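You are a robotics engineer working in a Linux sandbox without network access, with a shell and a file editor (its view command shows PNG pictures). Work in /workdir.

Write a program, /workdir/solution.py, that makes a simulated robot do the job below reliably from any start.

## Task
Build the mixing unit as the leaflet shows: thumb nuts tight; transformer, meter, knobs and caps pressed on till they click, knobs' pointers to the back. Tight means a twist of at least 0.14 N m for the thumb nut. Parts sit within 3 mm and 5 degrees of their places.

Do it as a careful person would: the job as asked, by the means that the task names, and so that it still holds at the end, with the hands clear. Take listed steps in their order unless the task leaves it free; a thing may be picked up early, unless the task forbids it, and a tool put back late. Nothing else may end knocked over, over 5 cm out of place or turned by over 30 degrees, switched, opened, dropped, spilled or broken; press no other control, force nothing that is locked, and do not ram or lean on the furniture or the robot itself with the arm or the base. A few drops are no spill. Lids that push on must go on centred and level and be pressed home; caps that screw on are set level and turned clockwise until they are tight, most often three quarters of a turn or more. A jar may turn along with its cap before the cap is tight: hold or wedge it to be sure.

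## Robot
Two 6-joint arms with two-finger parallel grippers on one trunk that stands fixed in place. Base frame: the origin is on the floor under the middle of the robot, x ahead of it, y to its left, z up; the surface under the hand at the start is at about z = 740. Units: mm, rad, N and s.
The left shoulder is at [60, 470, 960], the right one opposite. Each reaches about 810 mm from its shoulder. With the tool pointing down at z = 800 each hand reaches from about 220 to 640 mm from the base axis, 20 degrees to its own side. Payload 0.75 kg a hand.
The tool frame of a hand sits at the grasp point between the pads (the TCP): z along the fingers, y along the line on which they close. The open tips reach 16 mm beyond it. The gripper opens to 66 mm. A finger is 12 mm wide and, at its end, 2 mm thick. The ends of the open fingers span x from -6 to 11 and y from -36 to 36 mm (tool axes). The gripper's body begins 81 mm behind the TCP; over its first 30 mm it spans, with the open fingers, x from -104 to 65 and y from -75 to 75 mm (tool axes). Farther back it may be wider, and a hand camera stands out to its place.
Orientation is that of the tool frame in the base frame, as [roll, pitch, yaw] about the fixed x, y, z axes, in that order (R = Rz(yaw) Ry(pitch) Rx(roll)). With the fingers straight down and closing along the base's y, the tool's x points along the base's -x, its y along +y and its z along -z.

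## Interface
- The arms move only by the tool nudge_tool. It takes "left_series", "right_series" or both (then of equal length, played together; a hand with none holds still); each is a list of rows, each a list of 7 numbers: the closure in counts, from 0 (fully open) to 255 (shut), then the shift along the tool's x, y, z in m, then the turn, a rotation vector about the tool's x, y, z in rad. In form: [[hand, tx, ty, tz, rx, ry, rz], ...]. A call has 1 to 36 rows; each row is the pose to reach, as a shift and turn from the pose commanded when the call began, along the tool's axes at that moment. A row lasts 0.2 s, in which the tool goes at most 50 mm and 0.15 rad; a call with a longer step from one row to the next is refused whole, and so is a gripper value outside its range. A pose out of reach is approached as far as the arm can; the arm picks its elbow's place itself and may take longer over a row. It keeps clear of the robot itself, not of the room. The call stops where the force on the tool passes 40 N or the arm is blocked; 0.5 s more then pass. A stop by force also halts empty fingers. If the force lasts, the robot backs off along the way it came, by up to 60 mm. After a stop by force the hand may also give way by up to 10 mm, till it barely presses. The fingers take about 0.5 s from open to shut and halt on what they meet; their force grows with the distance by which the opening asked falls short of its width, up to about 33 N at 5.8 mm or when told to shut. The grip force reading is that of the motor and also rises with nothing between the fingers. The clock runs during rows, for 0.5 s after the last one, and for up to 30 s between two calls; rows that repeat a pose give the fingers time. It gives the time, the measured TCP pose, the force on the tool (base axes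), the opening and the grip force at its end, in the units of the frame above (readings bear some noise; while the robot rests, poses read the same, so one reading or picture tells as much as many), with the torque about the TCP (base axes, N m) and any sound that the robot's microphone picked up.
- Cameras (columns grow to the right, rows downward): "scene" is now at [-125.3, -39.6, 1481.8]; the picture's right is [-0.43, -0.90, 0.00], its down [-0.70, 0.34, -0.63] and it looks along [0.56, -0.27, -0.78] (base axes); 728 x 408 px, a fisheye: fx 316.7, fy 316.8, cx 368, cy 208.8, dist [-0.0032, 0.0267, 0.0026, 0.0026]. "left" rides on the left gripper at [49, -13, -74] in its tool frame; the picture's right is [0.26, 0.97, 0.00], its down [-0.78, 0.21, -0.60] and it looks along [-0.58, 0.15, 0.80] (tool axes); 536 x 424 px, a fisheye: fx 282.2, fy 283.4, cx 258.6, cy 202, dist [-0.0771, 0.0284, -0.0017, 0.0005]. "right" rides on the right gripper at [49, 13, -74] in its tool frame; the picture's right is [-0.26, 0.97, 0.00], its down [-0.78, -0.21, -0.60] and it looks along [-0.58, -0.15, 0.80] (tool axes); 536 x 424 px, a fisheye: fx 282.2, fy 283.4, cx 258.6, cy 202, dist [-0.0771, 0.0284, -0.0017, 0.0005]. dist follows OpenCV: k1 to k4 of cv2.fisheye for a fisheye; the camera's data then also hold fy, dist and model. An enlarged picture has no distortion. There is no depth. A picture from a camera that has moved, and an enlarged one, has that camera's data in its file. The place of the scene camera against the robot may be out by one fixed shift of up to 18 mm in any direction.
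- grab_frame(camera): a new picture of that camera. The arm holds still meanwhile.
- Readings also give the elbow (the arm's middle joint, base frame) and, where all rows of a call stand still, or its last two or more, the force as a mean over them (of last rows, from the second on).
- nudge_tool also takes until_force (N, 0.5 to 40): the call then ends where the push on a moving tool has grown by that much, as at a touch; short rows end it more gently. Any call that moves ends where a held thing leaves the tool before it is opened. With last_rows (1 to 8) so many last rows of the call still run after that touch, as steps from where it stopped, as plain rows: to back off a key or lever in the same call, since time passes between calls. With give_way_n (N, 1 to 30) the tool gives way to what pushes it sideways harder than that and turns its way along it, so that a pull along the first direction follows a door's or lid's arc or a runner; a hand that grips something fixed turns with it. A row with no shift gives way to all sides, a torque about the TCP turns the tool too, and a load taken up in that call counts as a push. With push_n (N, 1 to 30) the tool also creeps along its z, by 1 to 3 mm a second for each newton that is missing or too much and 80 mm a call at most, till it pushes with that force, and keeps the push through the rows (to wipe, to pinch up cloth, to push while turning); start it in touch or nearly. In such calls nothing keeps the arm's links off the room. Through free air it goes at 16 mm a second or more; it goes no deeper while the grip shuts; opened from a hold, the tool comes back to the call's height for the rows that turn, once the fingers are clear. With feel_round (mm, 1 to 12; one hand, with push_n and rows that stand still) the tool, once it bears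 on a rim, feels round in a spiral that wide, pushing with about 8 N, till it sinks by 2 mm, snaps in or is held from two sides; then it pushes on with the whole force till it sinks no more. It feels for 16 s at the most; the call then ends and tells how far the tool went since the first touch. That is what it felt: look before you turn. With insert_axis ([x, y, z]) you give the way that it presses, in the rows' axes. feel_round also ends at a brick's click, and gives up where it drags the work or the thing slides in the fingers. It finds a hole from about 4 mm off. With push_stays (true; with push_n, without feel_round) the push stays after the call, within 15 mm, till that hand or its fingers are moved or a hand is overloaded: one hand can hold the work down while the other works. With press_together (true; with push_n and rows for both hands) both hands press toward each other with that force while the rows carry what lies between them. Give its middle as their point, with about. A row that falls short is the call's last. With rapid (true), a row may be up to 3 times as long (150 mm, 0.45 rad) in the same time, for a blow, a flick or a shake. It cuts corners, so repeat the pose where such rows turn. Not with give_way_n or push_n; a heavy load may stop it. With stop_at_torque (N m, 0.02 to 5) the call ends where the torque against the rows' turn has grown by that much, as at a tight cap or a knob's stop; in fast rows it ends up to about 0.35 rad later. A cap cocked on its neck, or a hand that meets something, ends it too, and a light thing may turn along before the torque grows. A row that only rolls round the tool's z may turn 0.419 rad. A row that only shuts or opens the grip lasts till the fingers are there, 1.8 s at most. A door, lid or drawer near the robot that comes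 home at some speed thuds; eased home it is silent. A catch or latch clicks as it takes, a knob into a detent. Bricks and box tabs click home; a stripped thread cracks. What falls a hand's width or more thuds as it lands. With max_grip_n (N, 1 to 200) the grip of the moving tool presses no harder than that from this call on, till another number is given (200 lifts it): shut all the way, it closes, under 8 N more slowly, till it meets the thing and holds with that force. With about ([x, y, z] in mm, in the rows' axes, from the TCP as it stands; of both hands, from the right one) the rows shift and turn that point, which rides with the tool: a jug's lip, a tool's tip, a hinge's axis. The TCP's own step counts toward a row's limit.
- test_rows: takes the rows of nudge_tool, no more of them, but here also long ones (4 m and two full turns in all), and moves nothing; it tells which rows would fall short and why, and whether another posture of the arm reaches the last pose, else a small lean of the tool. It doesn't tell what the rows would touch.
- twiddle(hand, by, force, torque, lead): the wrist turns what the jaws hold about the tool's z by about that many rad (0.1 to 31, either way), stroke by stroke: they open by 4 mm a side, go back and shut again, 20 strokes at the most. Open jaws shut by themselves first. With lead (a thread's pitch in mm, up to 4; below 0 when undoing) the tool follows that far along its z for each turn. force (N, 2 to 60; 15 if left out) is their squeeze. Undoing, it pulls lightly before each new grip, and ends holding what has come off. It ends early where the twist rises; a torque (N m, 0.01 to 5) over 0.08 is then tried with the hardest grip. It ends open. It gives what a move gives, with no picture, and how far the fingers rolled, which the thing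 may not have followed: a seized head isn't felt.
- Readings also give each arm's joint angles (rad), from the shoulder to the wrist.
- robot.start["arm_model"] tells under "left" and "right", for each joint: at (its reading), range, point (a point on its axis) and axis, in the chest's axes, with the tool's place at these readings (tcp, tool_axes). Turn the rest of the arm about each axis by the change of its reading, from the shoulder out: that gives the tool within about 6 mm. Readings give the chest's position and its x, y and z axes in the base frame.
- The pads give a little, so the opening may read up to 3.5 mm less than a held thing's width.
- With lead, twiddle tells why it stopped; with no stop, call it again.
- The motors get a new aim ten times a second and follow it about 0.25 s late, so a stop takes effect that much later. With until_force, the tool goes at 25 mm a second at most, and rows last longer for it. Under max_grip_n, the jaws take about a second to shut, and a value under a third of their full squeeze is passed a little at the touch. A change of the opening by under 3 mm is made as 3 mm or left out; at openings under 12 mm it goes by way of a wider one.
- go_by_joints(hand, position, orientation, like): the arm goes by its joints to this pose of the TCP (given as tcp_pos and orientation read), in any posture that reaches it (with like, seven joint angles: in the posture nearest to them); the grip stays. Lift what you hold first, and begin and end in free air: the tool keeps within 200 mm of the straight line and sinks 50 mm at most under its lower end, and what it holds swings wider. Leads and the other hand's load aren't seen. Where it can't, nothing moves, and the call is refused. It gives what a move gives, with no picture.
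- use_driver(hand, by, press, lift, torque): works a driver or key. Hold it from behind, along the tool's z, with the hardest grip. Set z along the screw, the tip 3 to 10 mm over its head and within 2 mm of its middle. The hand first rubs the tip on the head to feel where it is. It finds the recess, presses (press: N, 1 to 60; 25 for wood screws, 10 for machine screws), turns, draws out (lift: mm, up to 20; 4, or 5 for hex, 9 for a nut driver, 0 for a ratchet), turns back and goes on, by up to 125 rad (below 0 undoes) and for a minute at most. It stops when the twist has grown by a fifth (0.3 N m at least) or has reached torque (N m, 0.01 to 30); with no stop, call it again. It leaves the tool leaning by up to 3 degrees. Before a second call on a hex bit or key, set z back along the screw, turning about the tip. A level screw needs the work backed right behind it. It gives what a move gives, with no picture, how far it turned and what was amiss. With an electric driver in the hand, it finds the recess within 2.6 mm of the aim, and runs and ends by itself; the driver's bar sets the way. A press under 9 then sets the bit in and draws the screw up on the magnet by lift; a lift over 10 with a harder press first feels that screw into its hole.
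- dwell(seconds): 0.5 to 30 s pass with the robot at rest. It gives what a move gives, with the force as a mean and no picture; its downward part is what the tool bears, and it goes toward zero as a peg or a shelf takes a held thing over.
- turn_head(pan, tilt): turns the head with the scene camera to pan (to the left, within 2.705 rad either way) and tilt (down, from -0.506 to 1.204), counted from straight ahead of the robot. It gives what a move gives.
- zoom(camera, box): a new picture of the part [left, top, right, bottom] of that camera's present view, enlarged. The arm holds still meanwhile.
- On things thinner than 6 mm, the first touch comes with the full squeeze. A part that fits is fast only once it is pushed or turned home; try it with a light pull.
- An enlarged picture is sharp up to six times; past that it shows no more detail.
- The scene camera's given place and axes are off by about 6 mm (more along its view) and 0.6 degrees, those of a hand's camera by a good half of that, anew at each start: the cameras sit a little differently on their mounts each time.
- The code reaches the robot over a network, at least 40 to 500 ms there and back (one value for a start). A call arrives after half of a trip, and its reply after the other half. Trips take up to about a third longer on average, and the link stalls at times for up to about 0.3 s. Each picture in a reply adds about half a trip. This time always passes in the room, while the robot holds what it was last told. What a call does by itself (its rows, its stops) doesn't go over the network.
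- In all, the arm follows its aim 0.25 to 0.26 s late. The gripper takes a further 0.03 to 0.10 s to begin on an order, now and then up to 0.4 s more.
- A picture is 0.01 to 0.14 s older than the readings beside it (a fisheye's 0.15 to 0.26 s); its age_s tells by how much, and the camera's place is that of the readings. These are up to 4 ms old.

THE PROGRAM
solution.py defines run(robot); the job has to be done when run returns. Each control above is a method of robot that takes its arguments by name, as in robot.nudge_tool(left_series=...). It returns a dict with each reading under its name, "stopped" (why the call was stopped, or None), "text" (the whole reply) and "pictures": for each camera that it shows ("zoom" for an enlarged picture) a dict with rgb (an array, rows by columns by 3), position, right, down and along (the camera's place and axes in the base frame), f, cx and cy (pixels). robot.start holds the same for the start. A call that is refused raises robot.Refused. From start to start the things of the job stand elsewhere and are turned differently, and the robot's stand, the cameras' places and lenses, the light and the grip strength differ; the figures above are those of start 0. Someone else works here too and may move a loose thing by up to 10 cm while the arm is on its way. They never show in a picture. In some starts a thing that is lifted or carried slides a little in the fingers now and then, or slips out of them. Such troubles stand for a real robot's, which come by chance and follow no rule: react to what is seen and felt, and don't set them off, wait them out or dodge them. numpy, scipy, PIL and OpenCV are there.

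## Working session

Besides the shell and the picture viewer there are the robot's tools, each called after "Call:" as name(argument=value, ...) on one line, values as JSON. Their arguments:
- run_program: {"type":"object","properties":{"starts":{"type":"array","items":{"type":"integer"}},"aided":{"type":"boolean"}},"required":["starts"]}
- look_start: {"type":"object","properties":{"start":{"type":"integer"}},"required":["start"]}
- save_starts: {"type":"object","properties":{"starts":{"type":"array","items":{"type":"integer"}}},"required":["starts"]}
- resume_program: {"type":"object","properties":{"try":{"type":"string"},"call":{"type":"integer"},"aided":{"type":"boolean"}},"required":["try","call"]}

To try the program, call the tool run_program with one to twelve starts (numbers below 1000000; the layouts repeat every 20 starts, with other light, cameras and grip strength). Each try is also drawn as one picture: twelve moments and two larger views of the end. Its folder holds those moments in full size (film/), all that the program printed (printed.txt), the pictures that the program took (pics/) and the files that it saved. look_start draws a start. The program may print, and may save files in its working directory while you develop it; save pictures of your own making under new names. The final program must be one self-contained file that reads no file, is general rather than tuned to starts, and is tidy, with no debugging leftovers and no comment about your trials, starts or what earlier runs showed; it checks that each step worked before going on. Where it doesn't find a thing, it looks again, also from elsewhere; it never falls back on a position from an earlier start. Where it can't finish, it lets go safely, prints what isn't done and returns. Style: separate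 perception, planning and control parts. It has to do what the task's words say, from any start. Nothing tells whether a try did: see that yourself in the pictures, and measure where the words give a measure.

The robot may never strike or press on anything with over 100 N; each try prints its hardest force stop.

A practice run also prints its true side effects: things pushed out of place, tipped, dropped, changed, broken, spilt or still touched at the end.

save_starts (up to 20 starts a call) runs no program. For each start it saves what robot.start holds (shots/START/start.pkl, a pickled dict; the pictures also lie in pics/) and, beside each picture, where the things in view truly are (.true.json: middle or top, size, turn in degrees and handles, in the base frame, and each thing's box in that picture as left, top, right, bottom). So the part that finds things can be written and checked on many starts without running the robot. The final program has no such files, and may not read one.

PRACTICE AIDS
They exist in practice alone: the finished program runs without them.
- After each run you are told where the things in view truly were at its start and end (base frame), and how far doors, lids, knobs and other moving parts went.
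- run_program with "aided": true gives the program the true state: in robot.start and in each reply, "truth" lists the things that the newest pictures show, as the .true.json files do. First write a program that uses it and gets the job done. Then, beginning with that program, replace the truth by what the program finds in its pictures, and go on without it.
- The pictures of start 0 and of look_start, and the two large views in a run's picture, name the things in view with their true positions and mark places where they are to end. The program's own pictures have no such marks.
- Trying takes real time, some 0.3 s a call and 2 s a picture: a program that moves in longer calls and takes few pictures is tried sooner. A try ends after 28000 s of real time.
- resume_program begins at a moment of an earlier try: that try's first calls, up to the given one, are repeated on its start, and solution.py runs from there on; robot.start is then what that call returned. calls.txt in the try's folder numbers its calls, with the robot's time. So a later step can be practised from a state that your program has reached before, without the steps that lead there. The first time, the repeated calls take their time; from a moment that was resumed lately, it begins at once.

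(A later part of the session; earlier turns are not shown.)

```bash
cd /workdir; cat src/d_vision.py src/f_kinematics.py src/g_cameras.py
```

```text
# =====================================================================================
# Perception: pictures, and fitting the edges of a known shape to them
# =====================================================================================


FISHEYE_FIELD = 1.0
DIRECTIONS = 12
CHANCE = 0.4


class Picture:
    """One picture, with its lens and the pose of its camera in the frame of the work in hand."""

    def __init__(self, data, camera):
        self.rgb = np.asarray(data["rgb"])
        self.size = np.array(self.rgb.shape[1::-1])
        self.f = np.array([data["f"], data.get("fy", data["f"])], float)
        self.centre = np.array([data["cx"], data["cy"]], float)
        self.dist = np.asarray(data["dist"], float) if data.get("model") == "fisheye" else None
        self.camera = camera
        self.blockers = []
        self.tone = cv2.GaussianBlur(self.rgb.astype(np.float32), (0, 0), 0.9)
        self.even = np.sqrt(self.tone + 10) * 20
        slope = np.linalg.norm(self.even[::4, 2::4] - self.even[::4, :-2:4], axis=2) / 2
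        self.grain = max(0.8, float(np.median(slope)))

    @cached_property
    def crests(self):
        """For each direction of an edge, how near each pixel is to the crest of one, 0 to 1."""
        offsets = np.dstack(np.meshgrid(*[np.arange(-4.0, 5)] * 2))
        strengths, tops = [], []
        for normal in np.arange(DIRECTIONS) * np.pi / DIRECTIONS:
            across, along = np.moveaxis(offsets @ rz(normal)[:2, :2], 2, 0)
            kernel = across * np.exp(-across ** 2 / 1.0 - along ** 2 / 10)
            slope = cv2.filter2D(self.even, -1, kernel / (kernel * across).sum())
            strengths.append(np.sqrt(cv2.transform(slope * slope, np.ones((1, 3)))))
            tops.append(cv2.dilate(strengths[-1], np.uint8((np.abs(along) < 0.6) & (np.abs(across) < 1.6))))
        strengths = np.array(strengths)
        crest = (strengths > 0.92 * np.array(tops)) & (strengths > 0.85 * strengths.max(0))
        sureness = crest * np.sqrt(np.clip((strengths / self.grain - 1.5) / 10, 0, 1))
        return np.array([cv2.GaussianBlur(cv2.dilate(layer, np.ones((3, 3))), (0, 0), 1.2) for layer in sureness])

    def _bend(self, theta):
        t2 = theta * theta
        k = self.dist
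        return 1 + t2 * (k[0] + t2 * (k[1] + t2 * (k[2] + t2 * k[3])))

    def project(self, points):
        P = (np.asarray(points, float) - self.camera[:3, 3]) @ self.camera[:3, :3]
        if self.dist is None:
            return self.centre + self.f * P[..., :2] / np.maximum(P[..., 2:], 1e-3)
        r = np.linalg.norm(P[..., :2], axis=-1, keepdims=True) + 1e-9
        theta = np.minimum(np.arctan2(r, P[..., 2:]), 1.6)
        return self.centre + self.f * P[..., :2] / r * theta * self._bend(theta)

    def rays(self, pixels):
        a = (np.asarray(pixels, float) - self.centre) / self.f
        if self.dist is None:
            d = unit(np.concatenate([a, np.ones_like(a[..., :1])], -1))
        else:
            bent = np.linalg.norm(a, axis=-1, keepdims=True) + 1e-9
            theta = bent
            for _ in range(10):
                theta = bent / self._bend(theta)
            d = np.concatenate([a / bent * np.sin(theta), np.cos(theta)], -1)
        return d @ self.camera[:3, :3].T

    def on_level(self, pixels, z):
        d = self.rays(pixels)
        return self.camera[:3, 3] + d * (z - self.camera[2, 3]) / d[..., 2:]

    def inside(self, pixels, margin=3):
        ok = ((pixels > margin) & (pixels < self.size - 1 - margin)).all(-1)
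        if self.dist is not None:
            ok &= np.linalg.norm((pixels - self.centre) / self.f, axis=-1) < FISHEYE_FIELD
        return ok

    def sample(self, pixels, image=None):
        image = self.tone if image is None else image
        flat = np.asarray(pixels, np.float32).reshape(-1, 2)
        width = 1024
        padded = np.zeros((-(-len(flat) // width) * width, 2), np.float32)
        padded[:len(flat)] = flat
        if not len(flat):
            return np.zeros((*np.shape(pixels)[:-1], 3), np.float32)
        out = cv2.remap(image, padded.reshape(-1, width, 2), None, cv2.INTER_LINEAR,
                        borderMode=cv2.BORDER_REPLICATE)
        return out.reshape(-1, 3)[:len(flat)].reshape(*np.shape(pixels)[:-1], 3).astype(np.float32)

    def in_frame(self, T):
        """The same picture for work in the frame of a thing that is at T."""
        other = copy.copy(self)
        other.camera = inv(T) @ self.camera
        other.blockers = [(shape, inv(T) @ at, margin) for shape, at, margin in self.blockers]
        return other

    def sees(self, points):
        """Which points are in the frame and not behind one of the picture's blockers."""
        ok = self.inside(self.project(points))
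        for shape, T, margin in self.blockers:
            back = inv(T)
            ok[ok] = ~shape.hides(apply(back, points[ok]), apply(back, self.camera[:3, 3]), margin)
        return ok


class Cutout(Picture):
    """The surroundings of a point in a picture, redrawn without distortion at so many pixels a mm."""

    def __init__(self, source, point, width, scale):
        eye, axes = source.camera[:3, 3], source.camera[:3, :3]
        scale = min(scale, 1.6 * source.f[0] / norm(point - eye))
        n, f = int(width * scale), scale * norm(point - eye)
        camera = pose(turn_onto(axes[:, 2], point - eye) @ axes, eye)
        steps = (np.arange(2 * n) / 2 - 0.25 - n / 2) / f
        pixels = source.project(apply(camera, np.dstack([*np.meshgrid(steps, steps), np.ones((2 * n, 2 * n))])))
        fine = cv2.remap(source.rgb, pixels.astype(np.float32), None, cv2.INTER_LINEAR, borderMode=cv2.BORDER_REPLICATE)
        super().__init__(dict(rgb=cv2.resize(fine, (n, n), interpolation=cv2.INTER_AREA), f=f, cx=n / 2, cy=n / 2), camera)
        self.source, self.scale = source, scale

    def sees(self, points):
        return self.inside(self.project(points)) & self.source.sees(points)


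class Outline:
    """The edge points of a shape that one picture should show when the shape is at a pose."""

    def __init__(self, shape, T, picture, most=700):
        eye = apply(inv(T), picture.camera[:3, 3])
        points = shape.edge_points(eye)
        facing = shape.rows[:, 6:9]
        ok = ~facing.any(1) | ((unit(eye - points) * facing).sum(1) > 0.1)
        ok[ok] = picture.sees(apply(T, points[ok]))
        index = np.flatnonzero(ok)
        if len(index) > 2 * most:
            index = index[np.linspace(0, len(index) - 1, 2 * most).astype(int)]
        self.index = index[~shape.hides(points[index], eye)]
        self.points = points[self.index]
        self.weights = shape.rows[self.index, 10]
        self.picture = picture
        self.pixels = picture.project(apply(T, self.points))
        ahead = picture.project(apply(T, self.points + 0.1 * shape.rows[self.index, 3:6]))
        self.along = unit(ahead - self.pixels)
        self.lengths = shape.step * np.linalg.norm(np.cross(unit(self.points - eye), shape.rows[self.index, 3:6]), axis=1)
        self.normals = self.along[:, ::-1] * (1, -1)

    def find_edges(self, reach, keep=3):
        """Looks across the outline for edges: their offsets in pixels and how sure each is, 0 to 1."""
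        s = np.arange(-reach - 3, reach + 4, dtype=float)
        across = self.pixels[:, None] + s[:, None] * self.normals[:, None]
        profile = sum(self.picture.sample(across + k * self.along[:, None]) for k in (-2, 0, 2)) / 3
        slopes = (profile[:, 2:] - profile[:, :-2]) / 2
        slope = np.linalg.norm(slopes, axis=2) + 1e-6
        left, mid, right = slope[:, 1:-3], slope[:, 2:-2], slope[:, 3:-1]
        sharpness = np.clip(3.2 - 4 * np.minimum(slope[:, :-4], slope[:, 4:]) / mid, 0.15, 1)
        strength = np.linalg.norm(slopes[:, 2:-2] * 10 / np.sqrt(profile[:, 3:-3] + 10), axis=2)
        strength *= (mid > left) & (mid >= right) & (strength > 0.25 * strength.max(1, keepdims=True))
        offset = s[3:-3] + np.clip((left - right) / (2 * (left - 2 * mid + right) - 1e-6), -0.5, 0.5)
        best = np.argsort(-strength, 1)[:, :keep]
        self.offsets = np.take_along_axis(offset, best, 1)
        self.sureness = np.take_along_axis(sharpness * np.clip((strength / self.picture.grain - 1.5) / 3, 0, 1), best, 1)

    def misfit(self, T, scale):
        """Distance from each point to the edge that suits it best, and its robust weight."""
        moved = ((self.picture.project(apply(T, self.points)) - self.pixels) * self.normals).sum(1)
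        errors = self.offsets - moved[:, None]
        merit = self.sureness * np.maximum(0, 1 - (errors / scale) ** 2) ** 2
        pick = (np.arange(len(moved)), merit.argmax(1))
        return errors[pick], merit[pick]

    def jacobian(self, T, pivot):
        P = apply(T, self.points)
        here = self.picture.project(P)
        G = np.stack([((self.picture.project(P + 0.01 * e) - here) * self.normals).sum(1) * 100
                      for e in np.eye(3)], 1)
        return np.c_[G, np.cross(P - pivot, G)]

    def shift_scores(self, shifts):
        """How well the outline lies on edges of its own direction when slid about in the picture."""
        layer = np.round(np.arctan2(*self.normals.T[::-1]) / np.pi * DIRECTIONS).astype(int) % DIRECTIONS
        x, y = (np.clip(np.round(self.pixels[:, i] + shifts[:, i, None]).astype(int), 0, self.picture.size[i] - 1)
                for i in (0, 1))
        return (self.picture.crests[layer, y, x] - CHANCE) @ (self.weights * self.lengths)


class Fit:
    """A fitted pose, the share of its outline that lies on edges, and its standard errors."""

    def __init__(self, T, score, count, covariance):
        self.T, self.score, self.count, self.covariance = T, score, count, covariance
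        self.sigma = np.sqrt(np.diag(covariance))


def fit_edges(shape, T, pictures, sigma, reaches=(12, 7, 4, 3), pivot=None, prior=None, most=700):
    """Moves the shape till its edges lie on those of the pictures.

    sigma holds the standard errors of the prior pose: three shifts, then three turns about the pivot.
    """
    prior = T if prior is None else prior
    pivot = prior[:3, 3] if pivot is None else pivot
    anchor = apply(inv(prior), pivot)
    stiffness = np.diag(1 / np.asarray(sigma, float) ** 2)
    H = stiffness
    for reach in reaches:
        outlines = [o for o in (Outline(shape, T, p, most) for p in pictures) if len(o.index)]
        if not outlines:
            return Fit(T, 0.0, 0, np.linalg.inv(stiffness))
        for o in outlines:
            o.find_edges(reach)
        for scale in np.maximum(np.array([1.3, 1.0, 0.8, 0.6]) * reach, 1.6):
            pivot = apply(T, anchor)
            H = stiffness.copy()
            b = -stiffness @ np.r_[pivot - apply(prior, anchor), rotvec(T @ inv(prior))]
            for o in outlines:
                errors, merit = o.misfit(T, scale)
                J = o.jacobian(T, pivot)
                w = merit * o.weights / (0.6 * scale) ** 2
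                H += J.T @ (J * w[:, None])
                b += J.T @ (w * errors)
            step = np.linalg.solve(H, b)
            T = shifted(turned(T, rot(step[3:]), pivot), step[:3])
    merit = np.concatenate([o.misfit(T, 3.0)[1] for o in outlines])
    weights = np.concatenate([o.weights for o in outlines])
    return Fit(T, float(merit @ weights / weights.sum()), len(merit), np.linalg.inv(H))


def slide_to_edges(shape, T, picture, reach, keep=3, most=150):
    """Poses near T, turned about the camera, at which the outline lies best on edges."""
    outline = Outline(shape, T, picture, most)
    if len(outline.index) < 10:
        return [T]
    stride = max(1.5, reach / 22)
    steps = np.arange(-reach, reach + 0.1, stride)
    shifts = np.stack(np.meshgrid(steps, steps), -1).reshape(-1, 2)
    scores = cv2.GaussianBlur(outline.shift_scores(shifts).reshape(len(steps), -1), (0, 0), 0.8)
    peaks = np.flatnonzero(scores == cv2.dilate(scores, np.ones((5, 5))))
    middle = outline.pixels.mean(0)
    return [turned(T, turn_onto(picture.rays(middle), picture.rays(middle + shifts[i])), picture.camera[:3, 3])
            for i in peaks[np.argsort(-scores.ravel()[peaks])][:keep]]


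def locate(shape, T, pictures, sigma, reach=10, rolls=(0.0,), pivot=None):
    """The best fit of a shape that lies within about reach pixels of T in the first picture."""
    first = pictures[0]
    view = unit(T[:3, 3] - first.camera[:3, 3])
    fits = [fit_edges(shape, start, [first], sigma, (7, 4, 3), pivot, T, most=300) for roll in rolls
            for start in slide_to_edges(shape, turned(T, rot(view * roll), T[:3, 3]), first, reach, keep=2)]
    return fit_edges(shape, max(fits, key=lambda f: f.score).T, pictures, sigma, (6, 4, 3), pivot, T)


def distinct(poses, keep, shift, turn):
    """The first poses that differ from each other by more than this shift or this turn."""
    kept = []
    for T in poses:
        if len(kept) < keep and all((np.array(gap(T, other)) > (shift, turn)).any() for other in kept):
            kept.append(T)
    return kept


def rectangles_in(picture, level, size, around, span, keep=4, cell=3.0):
    """Level poses at which a rectangle of this size has edges along all of its sides."""
    n = int(span / cell)
    steps = np.arange(-n, n + 1) * cell
    plan = np.dstack([*np.meshgrid(steps + around[0], steps + around[1]), np.full((len(steps),) * 2, level)])
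    pixels = picture.project(plan)
    view = np.sqrt(picture.sample(pixels) + 10).astype(np.float32)
    valid = picture.inside(pixels)[..., None]
    gx, gy = (cv2.Sobel(view, cv2.CV_32F, i, 1 - i) * valid for i in (1, 0))
    tensor = np.dstack([(gx * gx).sum(2), 2 * (gx * gy).sum(2), (gy * gy).sum(2)])
    a, b = (int(round(side / cell / 2)) for side in size)
    found = []
    for yaw in np.arange(-np.pi / 2, np.pi / 2, min(2.0 / max(a, b), 3 * DEG)):
        c, s = np.cos(yaw), np.sin(yaw)
        spin = cv2.getRotationMatrix2D((n, n), yaw / DEG, 1)
        t = cv2.warpAffine(tensor, spin, tensor.shape[:2])
        excess = t @ np.float32([c * c - s * s, 2 * c * s, s * s - c * c])
        ends, sides = (np.minimum(np.sqrt(np.maximum(sign * excess, 0)), 4.0) for sign in (1, -1))
        ends, sides = cv2.blur(ends, (3, 2 * b)), cv2.blur(sides, (2 * a, 3))
        score = np.sqrt(np.maximum([np.roll(ends, a, 1), np.roll(ends, -a, 1),
                                    np.roll(sides, b, 0), np.roll(sides, -b, 0)], 0)).sum(0)
        for _ in range(keep):
            _, best, _, (column, row) = cv2.minMaxLoc(score)
            found.append((best, pose(rz(yaw), rz(yaw) @ (steps[column], steps[row], 0) + (*around[:2], level))))
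            cv2.circle(score, (column, row), 4, 0.0, -1)
    return distinct([T for _, T in sorted(found, key=lambda item: -item[0])], keep, 15, 0.2)


# =====================================================================================
# The arm's geometry, and the calibration that tells where a hand truly is
# =====================================================================================

UPPER_ARM, FOREARM, HAND, ELBOW_OFFSET = 305.9, 300.0, 199.8, 0.1965
JOINT_RANGE = np.array([[-3.054, 3.054], [-1.815, 1.222], [0.035, 3.107],
                        [-3.054, 3.054], [-1.833, 2.199], [-3.054, 3.054]])
DOWN = np.diag([-1.0, 1.0, -1.0])


def tool_axes(yaw, lean=0.0, towards=0.0):
    """Fingers down and turned by yaw, then leaned so that the tips point towards a heading."""
    return rz(towards) @ ry(-lean) @ rz(yaw - towards) @ DOWN


class Linkage:
    """The joints of one arm, as its readings have them."""

    def __init__(self, name):
        self.sense = 1 if name == "right" else -1
        self.shoulder = np.array([60.0, -470.0 * self.sense, 960.0])

    def frames(self, q):
        """A point on each joint's axis, the axes, and the pose of the tool."""
        s = self.sense
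        waist = rz(s * q[0])
        elbow = self.shoulder + waist @ ry(q[1] + ELBOW_OFFSET)[:, 2] * UPPER_ARM
        forearm = waist @ ry(q[1] + q[2])
        wrist = elbow + forearm[:, 2] * FOREARM
        hand = forearm @ rz(s * q[3]) @ ry(q[4])
        origins = np.array([self.shoulder, self.shoulder, elbow, wrist, wrist, wrist])
        axes = np.array([s * EZ, waist[:, 1], waist[:, 1], s * forearm[:, 2], hand[:, 1], s * hand[:, 2]])
        return origins, axes, pose(hand @ rz(s * q[5]), wrist + hand[:, 2] * HAND)

    def forward(self, q):
        return self.frames(q)[2]

    def wrist_offset(self, T):
        return T[:3, 3] - T[:3, 2] * HAND - self.shoulder

    def inverse(self, T):
        """The joint angles for a pose; one out of reach gets the stretched arm."""
        w = self.wrist_offset(T)
        d = norm(w)
        bend = np.arccos(np.clip((d * d - UPPER_ARM ** 2 - FOREARM ** 2) / (2 * UPPER_ARM * FOREARM), -1, 1))
        rise = np.arccos(w[2] / d) - np.arctan2(FOREARM * np.sin(bend), UPPER_ARM + FOREARM * np.cos(bend))
        W = (rz(heading(w)) @ ry(rise + bend)).T @ T[:3, :3]
        s = self.sense
        return np.array([s * heading(w), rise - ELBOW_OFFSET, bend + ELBOW_OFFSET, s * heading(W[:, 2]),
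                         np.arccos(np.clip(W[2, 2], -1, 1)), s * np.arctan2(W[2, 1], -W[2, 0])])

    def weight_levers(self, q):
        """About the torque, in N m, that the arm's own weight puts on each joint."""
        origins, axes, T = self.frames(q)
        masses = [(0.8, origins[1:3].mean(0), 2), (0.9, origins[2:4].mean(0), 3), (0.9, apply(T, (-15, 0, -110)), 6)]
        return sum(-9.81e-3 * mass * twists(origins, axes, centre)[2] * (np.arange(6) < joints)
                   for mass, centre, joints in masses)


class Calibration:
    """The errors between an arm's readings and the truth: of its foot, its joints, its sag and its hand."""

    SPREAD = np.r_[[8, 8, 5], [0.01] * 3, [0.01, 0.015, 0.015, 0.03, 0.04, 0.04],
                   [1e-6, 0.001, 0.002, 0.01, 0.01, 1e-6], [3, 3, 2], [0.03] * 3]

    def __init__(self, linkage):
        self.linkage = linkage
        self.errors = np.zeros(len(self.SPREAD))

    def true_pose(self, q, errors=None):
        foot, offsets, sag, hand = (self.errors if errors is None else errors).reshape(4, 6)
        T = self.linkage.forward(q + offsets + sag * self.linkage.weight_levers(q)) @ pose(rot(hand[3:]), hand[:3])
        return shifted(turned(T, rot(foot[3:]), self.linkage.shoulder), foot[:3])

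    def joints_for(self, T):
        read = T
        for _ in range(3):
            q = self.linkage.inverse(read)
            read = self.linkage.forward(q) @ inv(self.true_pose(q)) @ T
        return self.linkage.inverse(read)

    def learn(self, sightings, camera_in_tool):
        """Fits the errors to pairs of joint angles and true camera poses; gives each pair's misfit in mm."""
        def misfits(errors):
            return np.array([difference(self.true_pose(q, errors) @ camera_in_tool, camera)
                             for q, camera in sightings]) * (1, 1, 1, 250, 250, 250)

        for scale in (np.inf, 10, 4, 2):
            r = misfits(self.errors)
            J = np.stack([(misfits(self.errors + d) - r).ravel() * 1e3 for d in np.diag(self.SPREAD) * 1e-3], 1)
            w = np.repeat(4 / (1 + (r ** 2).sum(1) / scale ** 2), 6)
            self.errors -= self.SPREAD * np.linalg.solve(J.T @ (J * w[:, None]) + np.eye(J.shape[1]),
                                                         J.T @ (w * r.ravel()) + self.errors / self.SPREAD)
        return np.linalg.norm(misfits(self.errors), axis=1)


# =====================================================================================
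# Perception: the cameras, and where they truly are
# =====================================================================================


def given_pose(data):
    u, _, v = np.linalg.svd(np.c_[data["right"], data["down"], data["along"]])
    return pose(u @ v, data["position"])


class Camera:
    """The scene camera. Its correction turns the pose that the robot gives for it into the true one."""

    def __init__(self, robot, name):
        self.robot, self.name = robot, name
        self.correction = np.eye(4)
        self.blockers = []

    def _picture(self, data):
        picture = Picture(data, self.correction @ given_pose(data))
        picture.blockers = list(self.blockers)
        return picture

    def _grab(self):
        return self.robot.grab_frame(camera=self.name)["pictures"][self.name]

    def wide(self):
        return self._picture(self._grab())

    def enlarged(self, wide, point, width):
        """The surroundings of a point in the newest wide picture, about width mm across."""
        half = max(width / 2 / norm(point - wide.camera[:3, 3]) * wide.f[0], 30)
        centre = np.clip(wide.project(point), 20, wide.size - 20)
        box = np.r_[np.maximum(centre - half, 0), np.minimum(centre + half, wide.size - 1)]
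        return self._picture(self.robot.zoom(camera=self.name, box=box.astype(int).tolist())["pictures"]["zoom"])

    def correct(self, change, pictures):
        self.correction = change @ self.correction
        for picture in pictures:
            picture.camera = change @ picture.camera


class HandCamera(Camera):
    """The camera on a hand. It finds its own place on the hand from the fingers in its picture."""

    def __init__(self, robot, arm):
        super().__init__(robot, arm.name)
        self.arm = arm
        self.given_mount = inv(arm.read) @ given_pose(robot.start["pictures"][arm.name])
        self.mount = self.given_mount

    def _grab(self):
        for _ in range(3):
            data = super()._grab()
            read = given_pose(data) @ inv(self.given_mount)
            moved = gap(read, self.arm.read)[0]
            self.arm.read = read
            if moved < 0.8:
                break
        tool = self.arm.tool
        self.correction = tool @ self.mount @ inv(given_pose(data))
        self.blockers = [(hand_shape(self.arm.opening), tool, 1.0)]
        return data

    def finger_view(self):
        """Pictures of the fingers in the frame of the tool, with the opening."""
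        wide = self.wide()
        tool = self.arm.tool
        pictures = [wide, self.enlarged(wide, apply(tool, (0, 0, 0)), 40 + self.arm.opening)]
        for picture in pictures:
            picture.camera, picture.blockers = inv(tool) @ picture.camera, []
        return fingers_shape(self.arm.opening), pictures

    def find_mount(self, views):
        """Sets the mount from views of the fingers; gives how well they fit."""
        eye = self.mount[:3, 3]
        sigma = [4, 4, 4, 0.01, 0.01, 0.01]
        shape, pictures = views[0]
        along = unit(-eye)
        T = max((fit_edges(shape, start, pictures[:1], sigma, (9, 6, 4, 3), eye, np.eye(4))
                 for depth in (-7, -2.5, 2.5, 7)
                 for start in slide_to_edges(shape, pose(p=along * depth), pictures[0], 30)),
                key=lambda f: f.score).T
        fits = [fit_edges(shape, T, pictures, sigma, (8, 5, 3), eye, np.eye(4)) for shape, pictures in views]
        weights = [np.linalg.inv(f.covariance) for f in fits]
        mean = np.linalg.solve(sum(weights), sum(w @ difference(f.T @ pose(p=eye), pose(p=eye))
                                                 for w, f in zip(weights, fits)))
        self.mount = inv(shifted(turned(np.eye(4), rot(mean[3:]), eye), mean[:3])) @ self.mount
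        return min(f.score for f in fits)
```

```bash
cd /workdir; cat src/h_control.py src/i_survey.py src/j_parts.py
```

```text
# =====================================================================================
# Control: moving one soft arm to true poses
# =====================================================================================

STIFFNESS = np.array([90.0, 330.0, 300.0, 25.0, 130.0, 10.0])
SCATTER = np.array([0.9, 1.5, 3.0, 1.5, 2.5, 1.7]) * 1e-3
NO_LOAD = (np.zeros(3), np.zeros(3))
ROW_SHIFT, ROW_TURN, MOST_ROWS = 48.0, 0.14, 36
FULL_GRIP = 200.0


class Arm:
    """One arm with its hand. Its joints stop short of their aims, so each move allows for that lag."""

    def __init__(self, robot, name):
        self.robot, self.name = robot, name
        self.linkage = Linkage(name)
        self.calibration = Calibration(self.linkage)
        self.reply = robot.start
        self.read = self.aim = self._read_pose()
        self.closure = 0
        self.trim = np.zeros((2, 6))
        self.load = NO_LOAD
        self.clicks = 0

    def reading(self, key):
        return self.reply[f"{self.name}_{key}"]

    def _read_pose(self):
        return pose(Rotation.from_euler("xyz", self.reading("orientation")).as_matrix(), self.reading("tcp_pos"))

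    def _take(self, reply, aim):
        """Notes a reply; gives whether the call ran freely to its end."""
        self.reply = reply
        self.read = self._read_pose()
        self.aim = self.read if reply["stopped"] or aim is None else aim
        self.clicks += any(sound in reply["text"].lower() for sound in ("click", "snap"))
        return not reply["stopped"] and "leant on" not in reply["text"]

    @property
    def joints(self):
        return self.linkage.inverse(self.read)

    @property
    def tool(self):
        return self.calibration.true_pose(self.joints)

    @property
    def shoulder(self):
        return self.linkage.shoulder + self.calibration.errors[:3]

    @property
    def opening(self):
        return self.reading("opening")

    def jacobian(self, q, point):
        origins, axes, read = self.linkage.frames(q)
        return twists(origins, axes, apply(read, point))

    def give(self, q, point, force):
        """How far each joint yields to a force in N on a point of the tool."""
        return force @ self.jacobian(q, point)[:3] / 1000 / STIFFNESS

    def lag(self, q, way):
        """Where each joint comes to rest against its aim when it moves this way (1, -1, or 0 for not at all)."""
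        reach = norm(self.linkage.wrist_offset(self.linkage.forward(q))[:2])
        sag = np.array([0, 4.5 + 0.0335 * reach, 5, 0, 1, 0]) * 1e-3 + self.give(q, *self.load)
        friction = np.array([2.3, 4.5 + 0.018 * reach, 6, 2.8, 4, 2.5]) * 1e-3
        return sag - way * friction + ((1 + way) * self.trim[0] + (1 - way) * self.trim[1]) / 2

    def send(self, aims, **options):
        """Runs rows to these commanded poses, with more rows where a step is too long."""
        path = [self.aim]
        for T in aims:
            shift, turn = gap(T, path[-1])
            n = int(max(shift / ROW_SHIFT, turn / ROW_TURN) / (3 if options.get("rapid") else 1)) + 1
            path += [blend(path[-1], T, k / n) for k in range(1, n + 1)]
        for first in range(1, len(path), MOST_ROWS):
            chunk = path[first:first + MOST_ROWS]
            rows = [[int(self.closure), *(D[:3, 3] / 1000).tolist(), *rotvec(D).tolist()]
                    for D in inv(self.aim) @ np.array(chunk)]
            if not self._take(self.robot.nudge_tool(**{f"{self.name}_series": rows}, **options), chunk[-1]):
                return False
        return True

    def swing(self, q):
        """Goes through free air by the joints."""
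        way = np.tanh((q - self.joints) / 0.05)
        aim = self.linkage.forward(q - self.lag(q, way))
        return self._take(self.robot.go_by_joints(
            hand=self.name, position=aim[:3, 3].tolist(),
            orientation=Rotation.from_matrix(aim[:3, :3]).as_euler("xyz").tolist(),
            like=np.insert(q, 2, 0.0).tolist()), aim)

    def follow(self, path, free=True, **options):
        """Leads the joints along a path. At its end the aims go to the middle of the friction, where nothing creeps."""
        stops = np.array([self.joints, *path])
        ways = np.sign(np.diff(stops, axis=0)) * (np.ptp(stops, axis=0) > 3e-4)
        aims = [q - self.lag(q, way) for q, way in zip([*stops, stops[-1]], [ways[0], *ways, 0])]
        done = self.send([self.linkage.forward(q) for q in aims], **options)
        if done and free:
            miss = np.clip(self.joints - stops[-1], -0.01, 0.01)
            self.trim += 0.3 * miss * np.array([ways[-1] > 0, ways[-1] < 0])
        return done

    def glide(self, T, stride=12.0, **how):
        """Goes straight to a true pose, and slows down towards it."""
        start = self.tool
        shift, turn = gap(T, start)
        shares = 1 - np.linspace(1, 0, int(max(shift, 200 * turn) / stride) + 3)[1:] ** 2
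        return self.follow([self.calibration.joints_for(blend(start, T, share)) for share in shares], **how)

    def settle(self, T, point=PAD, lever=25.0, within=0.0, tries=5):
        """Sets a point of the tool right for a dip, with the few joints that do it best.

        A turn counts as much as it moves something lever mm from the point.
        """
        for _ in range(tries):
            q = self.joints
            J = self.jacobian(q, point)
            weights = np.diag([1, 1, 0.35, lever / 2, lever / 2, lever])
            weights[:2, 2] = -J[:2, 1] / J[2, 1]
            wanted = weights @ difference(T @ pose(p=point), self.tool @ pose(p=point))
            choices = []
            for used in grid(*[(0, 1)] * 6):
                A = weights @ J * used
                step = np.linalg.solve(A.T @ A + 100 * np.eye(6), A.T @ wanted)
                choices.append((norm(A @ step - wanted) ** 2 + norm(A * SCATTER) ** 2 + 100 * step @ step, step))
            step = min(choices, key=lambda choice: choice[0])[1]
            log('      settle', wanted, step * 1e3)
            if norm(wanted) < within or not step.any():
                break
            self.follow([q + 0.7 * step, q + step])

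    def dipped(self, q, depth):
        """The joints after the shoulder alone has lowered the tool; no other move is as true to its line."""
        return q - np.eye(6)[1] * depth / self.jacobian(q, PAD)[2, 1]

    def before_dip(self, T, depth):
        return self.calibration.true_pose(self.dipped(self.calibration.joints_for(T), -depth))

    def dip(self, depth):
        q = self.joints
        return self.follow([self.dipped(q, d) for d in np.linspace(0, depth, int(abs(depth) / 2.5) + 2)[1:]], free=False)

    def sink(self, depth):
        """Goes straight down from where it is, as far as it can."""
        return self.glide(shifted(self.tool, -depth * EZ), 4.0, free=False)

    def press(self, T, force):
        """Goes down to a true pose just below, bears on with about so many N, and eases off."""
        q = self.calibration.joints_for(T)
        give = self.give(q, PAD, -force * EZ)
        way = np.tanh((q - self.calibration.joints_for(shifted(T, EZ * 5))) / 0.002)
        aims = [q - self.lag(q, way) + share * give for share in (0, 0.25, 0.5, 0.75, 1, 1, 1, 0.5)]
        return self.send([self.linkage.forward(aim) for aim in [*aims, q - self.lag(q, 0)]])

    def spin(self, T, centre, angle, shift=np.zeros(3), **options):
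        """Turns the hand from a true pose, clockwise about the upright through a point, and shifts it on the way."""
        shares = np.linspace(0, 1, int(abs(angle) / 0.38) + 2)[1:]
        path = [self.calibration.joints_for(shifted(turned(T, rz(-angle * s), centre), shift * s)) for s in shares]
        return self.follow(path, free=False, rapid=True, **options)

    def twist(self, angle):
        """Winds the wrist's aim on clockwise; gives the torque against that in N m."""
        self.send([self.aim @ pose(rz(angle))] * 4)
        return self.reading("torque")[2]

    def open_to(self, opening, force=FULL_GRIP):
        self.closure = int(np.clip(round(255 * (1 - opening / FULL_OPENING)), 0, 255))
        self.send([self.aim] * 3, max_grip_n=force)

    def shut(self, force=FULL_GRIP):
        self.open_to(0.0, force)
        return self.opening


# =====================================================================================
# Perception: the survey of the table from the head
# =====================================================================================

FLAT = [5, 5, 0.05, 1e-4, 1e-4, 0.03]


class Fixture:
    """The case, the board or the panel. Its outline is a rectangle of this size at the height of its rim."""

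    def __init__(self, name, shape, size, rim, weight):
        self.name, self.shape, self.size, self.rim, self.weight = name, shape, size, rim, weight
        self.corners = grid([-size[0] / 2, size[0] / 2], [-size[1] / 2, size[1] / 2], [0])
        self.T = None


def nearest_first(pictures, point):
    """The pictures that show a point, the one with it nearest to its middle first."""
    return sorted((p for p in pictures if p.inside(p.project(point), -80)),
                  key=lambda p: norm(p.project(point) - p.size / 2))


def find_mat(wide):
    fits = [locate(MAT, T, [wide], [12, 12, 12, 0.012, 0.012, 0.03], 4)
            for T in rectangles_in(wide, MAT_TOP, MAT_SIZE, (450, -250), 750, cell=5.0)]
    return max(fits, key=lambda f: f.score)


def find_fixture(fixture, wide, tiles, mat, sigma):
    """The best fit of the case, the board or the panel that lies anywhere on the mat."""
    shape, size, rim = fixture.shape, fixture.size, fixture.rim
    level = mat[2, 3]
    fits = []
    for T in rectangles_in(wide, level + rim, size, mat[:3, 3], 560, keep=5, cell=4.0):
        for half_turn in (0, np.pi):
            start = shifted(T, -rim * EZ) @ pose(rz(half_turn))
            views = nearest_first(tiles, start[:3, 3])
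            if views:
                fits.append(locate(shape, start, views, sigma, 12))
            if fits and fits[-1].score > 0.8:
                return fits[-1]
    return max(fits, key=lambda f: f.score, default=None)


def refind_fixture(fixture, wide, tiles, mat):
    """The fit of the case, the board or the panel where it was, or else wherever it is now."""
    def fit_at(T):
        return locate(fixture.shape, T, nearest_first(tiles, T[:3, 3]) or [wide], FLAT, 16)

    fits = [fit_at(fixture.T)]
    if fits[0].score < 0.75:
        fits += [fit_at(shifted(fixture.T, d)) for d in grid(*[np.arange(-100, 101, 20)] * 2, [0]) if norm(d) < 115]
        fits += filter(None, [find_fixture(fixture, wide, tiles, mat, FLAT)])
    return max(fits, key=lambda fit: fit.score)


def levelling(resting, eye):
    """The change of the world that puts these sizes and poses level on top of the mat."""
    points = np.vstack([apply(T, [(i * size[0] / 2, j * size[1] / 2, 0) for i in (1, -1) for j in (1, -1)])
                        for size, T in resting])
    middle = points.mean(0)
    normal = np.linalg.svd(points - middle)[2][2]
    change = turned(np.eye(4), turn_onto(normal * np.sign(normal[2]), EZ), eye)
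    return shifted(change, EZ * (MAT_TOP - apply(change, middle)[2]))


def laid_flat(T, level=MAT_TOP):
    return flat_pose(T[0, 3], T[1, 3], level, heading(T[:, 0]))


# =====================================================================================
# Perception: finding the small parts, and telling what they are and how they lie
# =====================================================================================

HUES = {"red": (-70, 11), "orange": (11, 37), "yellow": (37, 80), "green": (80, 180), "blue": (180, 290)}


class Part:
    """A small part as last seen. Its margins tell how sure it is which end is its top, and where it points."""

    inspected = False

    def __init__(self, kind, colour, T, score=0.0, merit=0.0):
        self.kind, self.colour, self.T, self.score, self.merit = kind, colour, T, score, merit
        self.shape = kind.shape
        self.end_margin = self.spin_margin = 0.0

    @property
    def centre(self):
        return apply(self.T, self.kind.middle)

    @property
    def tilt(self):
        return angle_between(self.T[:3, 2], EZ)

    @property
    def is_sure(self):
        return self.score > 0.68 and self.merit > 45

    @property
    def name(self):
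        return f"{self.colour} {self.kind.name}" if self.kind in (KNOB, CAP) else self.kind.name


def beyond_mat(mat, points):
    """How far points lie outside the mat's edges, along its length and its width."""
    return np.abs(apply(inv(mat), points)[..., :2]) - np.array(MAT_SIZE) / 2


def ground_level(mat, points, margin=0.0):
    return np.where(beyond_mat(mat, points).max(-1) < margin, MAT_TOP, TABLE_TOP)


def settled(kind, T, eye, mat):
    """The pose, slid along the line of sight, at which a part rests on the mat or the table."""
    ray = unit(eye - apply(T, kind.middle))
    for _ in range(2):
        skin = apply(T, kind.skin)
        T = shifted(T, ray * (ground_level(mat, skin, -2.0) - skin[:, 2]).max() / ray[2])
    return T


def resting_turns(kind, mat, point):
    """The turns in which a part may rest at a point: level, or slanting from an edge of the mat nearby."""
    level = [rz(yaw) @ R for R in kind.resting_turns()
             for yaw in np.arange(0, np.pi, 12 * DEG)[:1 if kind.is_round and abs(R[2, 2]) > 0.5 else None]]
    turns = list(level)
    side = np.sign(apply(inv(mat), point))
    for axis, beyond in enumerate(beyond_mat(mat, point)):
        if -6 < beyond < 22:
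            edge = np.cross(EZ, side[axis] * mat[:3, axis])
            turns += [rot(edge * slant * DEG) @ R for slant in (18, 38) for R in level]
    return turns


def colour_at(picture, kind, T):
    """The name of the colour that a part shows on its upper side."""
    top = np.r_[apply(T, kind.middle)[:2], apply(T, kind.skin)[:, 2].max() - 1]
    spots = top + grid(*[np.linspace(-5, 5, 7)] * 2, [0])
    rgb = np.median(picture.sample(picture.project(spots)), 0)
    hue = cv2.cvtColor(rgb[None, None], cv2.COLOR_RGB2HSV)[0, 0, 0]
    name = next(name for name, (low, high) in HUES.items() if (hue - low) % 360 < high - low)
    richness = np.ptp(rgb) / (rgb.max() + 1)
    if richness < 0.28:
        return "black" if rgb.max() < 190 else "yellow"
    return "black" if richness < 0.52 and rgb.max() < 150 and name in ("red", "orange") else name


def mark_evidence(shape, poses, picture):
    """For each pose, how many of the shape's marks show, less those that should show and do not."""
    light, dark, facing = (np.array([shape.marks[:, i] @ T[:3, :3].T + T[:3, 3] * (i < 2) for T in poses])
                           for i in range(3))
    squareness = np.clip(5 * (unit(picture.camera[:3, 3] - light) * facing).sum(2) - 0.7, 0, 1)
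    squareness *= picture.sees(light.reshape(-1, 3)).reshape(squareness.shape)
    light, dark = (picture.sample(picture.project(spots)).min(2) for spots in (light, dark))
    contrast = (light - dark) / (light + dark + 20)
    return 3 * (squareness * (np.clip(contrast / 0.1 - 1, -1, 1) + 0.2 * contrast)).sum(1)


def evidence(shape, T, picture):
    """The length in mm of the shape's edges that a picture shows, less a share of those that it lacks."""
    outline = Outline(shape, T, picture)
    if not len(outline.index):
        return 0.0
    outline.find_edges(3)
    found = outline.misfit(T, 3.0)[1]
    worth = (1 - CHANCE) * found * np.maximum(outline.weights, 1) - CHANCE * (1 - found) * outline.weights
    return worth @ outline.lengths + mark_evidence(shape, [T], picture)[0]


def both_ends(kind, T, picture):
    """For either end as the top: the spin that suits the marks best, and by what margin."""
    ends = []
    for turns in kind.turns:
        merits = mark_evidence(kind.shape, T @ turns, picture)
        best = turns[merits.argmax()]
        others = turns[:, :3, 0] @ best[:3, 0] < 0.85
        ends.append((T @ best, merits.max() - merits[others].max(initial=-99)))
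    return ends


def rough_poses(kind, view, point, mat, reach):
    """The poses near a point at which the plain body of a part lies best on edges."""
    steps = np.linspace(-reach, reach, 23) * view.scale
    shifts = grid(steps, steps)
    found = []
    for R in resting_turns(kind, mat, point):
        T = settled(kind, pose(R, point - R @ kind.middle), view.camera[:3, 3], mat)
        outline = Outline(kind.plain, T, view)
        if len(outline.index) > 10:
            scores = outline.shift_scores(shifts)
            aside = turn_onto(view.rays(view.centre), view.rays(view.centre + shifts[scores.argmax()]))
            found.append((scores.max(), turned(T, aside, view.camera[:3, 3])))
    return [T for _, T in sorted(found, key=lambda item: -item[0])[:12] if colour_at(view, kind, T) in kind.colours]


def refined(kind, T, view, mat, shape):
    T = settled(kind, T, view.camera[:3, 3], mat)
    lean = 0.004 if abs(T[2, 2]) > 0.9995 else 0.1
    return fit_edges(shape, T, [view], [3, 3, 0.7, lean, lean, 0.2], (6, 4, 3), apply(T, kind.middle))


def as_part(kind, T, view, mat):
    """The part whose plain body lies at T, the right way round."""
    parts = []
    for start, spin_margin in both_ends(kind, T, view):
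        fit = refined(kind, start, view, mat, kind.shape)
        parts.append(Part(kind, colour_at(view, kind, fit.T), fit.T, fit.score, evidence(kind.shape, fit.T, view)))
        parts[-1].spin_margin = spin_margin
        parts[-1].merit -= 12 * (fit.T[2, 2] < -0.6)
    other, part = sorted(parts, key=lambda part: part.merit)
    part.end_margin = part.merit - other.merit
    return part


def recognise(picture, point, mat, expected=None):
    """The part that lies near a point, or None. In doubt it is of the expected kind."""
    view = Cutout(picture, point, 92, 3.0)
    bodies = []
    for kind in KINDS:
        for T in distinct(rough_poses(kind, view, point, mat, 0.5 * kind.size.max() - 1), 4, 4, 0.45):
            T = refined(kind, T, view, mat, kind.plain).T
            bodies.append((evidence(kind.plain, T, view) + 12 * (kind is expected), kind, T))
    bodies.sort(key=lambda body: -body[0])
    parts = [as_part(kind, T, view, mat) for kind in KINDS
             for T in distinct([T for merit, k, T in bodies if k is kind and merit > bodies[0][0] - 25], 2, 2, 0.2)]
    return max((part for part in parts if part.colour in part.kind.colours),
               key=lambda part: part.merit + 12 * (part.kind is expected), default=None)


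def nearest_turn(kind, T, like):
    """Of the poses in which a part looks as it does at T, the one that is turned most like another."""
    if not kind.period:
        return pose(turn_onto(like[:3, 2], T[:3, 2]) @ like[:3, :3], T[:3, 3])
    return min((T @ pose(rz(spin)) for spin in np.arange(0, 6.28, kind.period)), key=lambda P: gap(P, like)[1])


def track(kind, T, picture, sigma, reach):
    """The fit of a part that is within reach mm of a pose, with the same end up."""
    middle = apply(T, kind.middle)
    view = Cutout(picture, middle, 2 * reach + 1.6 * kind.size.max(), 4.5)
    rolls = (0.0,) if kind.is_round else (0.0, 0.2, -0.2)
    found = locate(kind.plain, T, [view], sigma, reach * view.scale, rolls, middle).T
    if kind.period == 2 * np.pi:
        turns = found @ kind.turns[0]
        merits = mark_evidence(kind.shape, turns, view)
        found = turns[merits.argmax()] if merits.max() > max(merits[0] + 3, 8) else found
    prior = pose(found[:3, :3], middle - found[:3, :3] @ kind.middle)
    return fit_edges(kind.shape, found, [view], sigma, (6, 4, 3), middle, prior)


def spots_in(picture, mat, cell=2.0):
    """Places on the table at which something stands out from both the row and the column that it lies in."""
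    xs, ys = np.arange(-270, 230, cell), np.arange(-540, 600, cell)
    plan = apply(mat, grid(xs, ys, [6])).reshape(len(ys), len(xs), 3)
    pixels = picture.project(plan)
    view = picture.sample(pixels, picture.even)
    oddness = np.minimum(*(np.linalg.norm(view - np.median([np.roll(view, 5 * k, axis) for k in range(-5, 6)], 0), axis=2)
                           for axis in (0, 1)))
    oddness = cv2.GaussianBlur(np.clip(oddness - 12, 0, 50) * picture.inside(pixels), (0, 0), 6 / cell)
    peaks = (oddness == cv2.dilate(oddness, np.ones((9, 9)))) & (oddness > 7)
    points = plan[peaks][np.argsort(-oddness[peaks])]
    local = apply(inv(mat), points)[:, :2]
    return points[((local > TABLE_AREA[0]) & (local < TABLE_AREA[1])).all(1) & picture.sees(points + EZ * 6)]


def fit_seat(shape, T, picture, point):
    """The fit of the edges round a seat, which has a little play in the unit at T."""
    fits = [fit_edges(shape, shifted(T, start), [picture], [0.7, 0.7, 0.15, 1e-4, 1e-4, 1e-4], (5, 4, 3), point, T)
            for start in grid([-0.9, 0, 0.9], [-0.9, 0, 0.9], [0])]
    return max(fits, key=lambda fit: fit.score - 0.03 * gap(fit.T, T)[0] ** 2)
```

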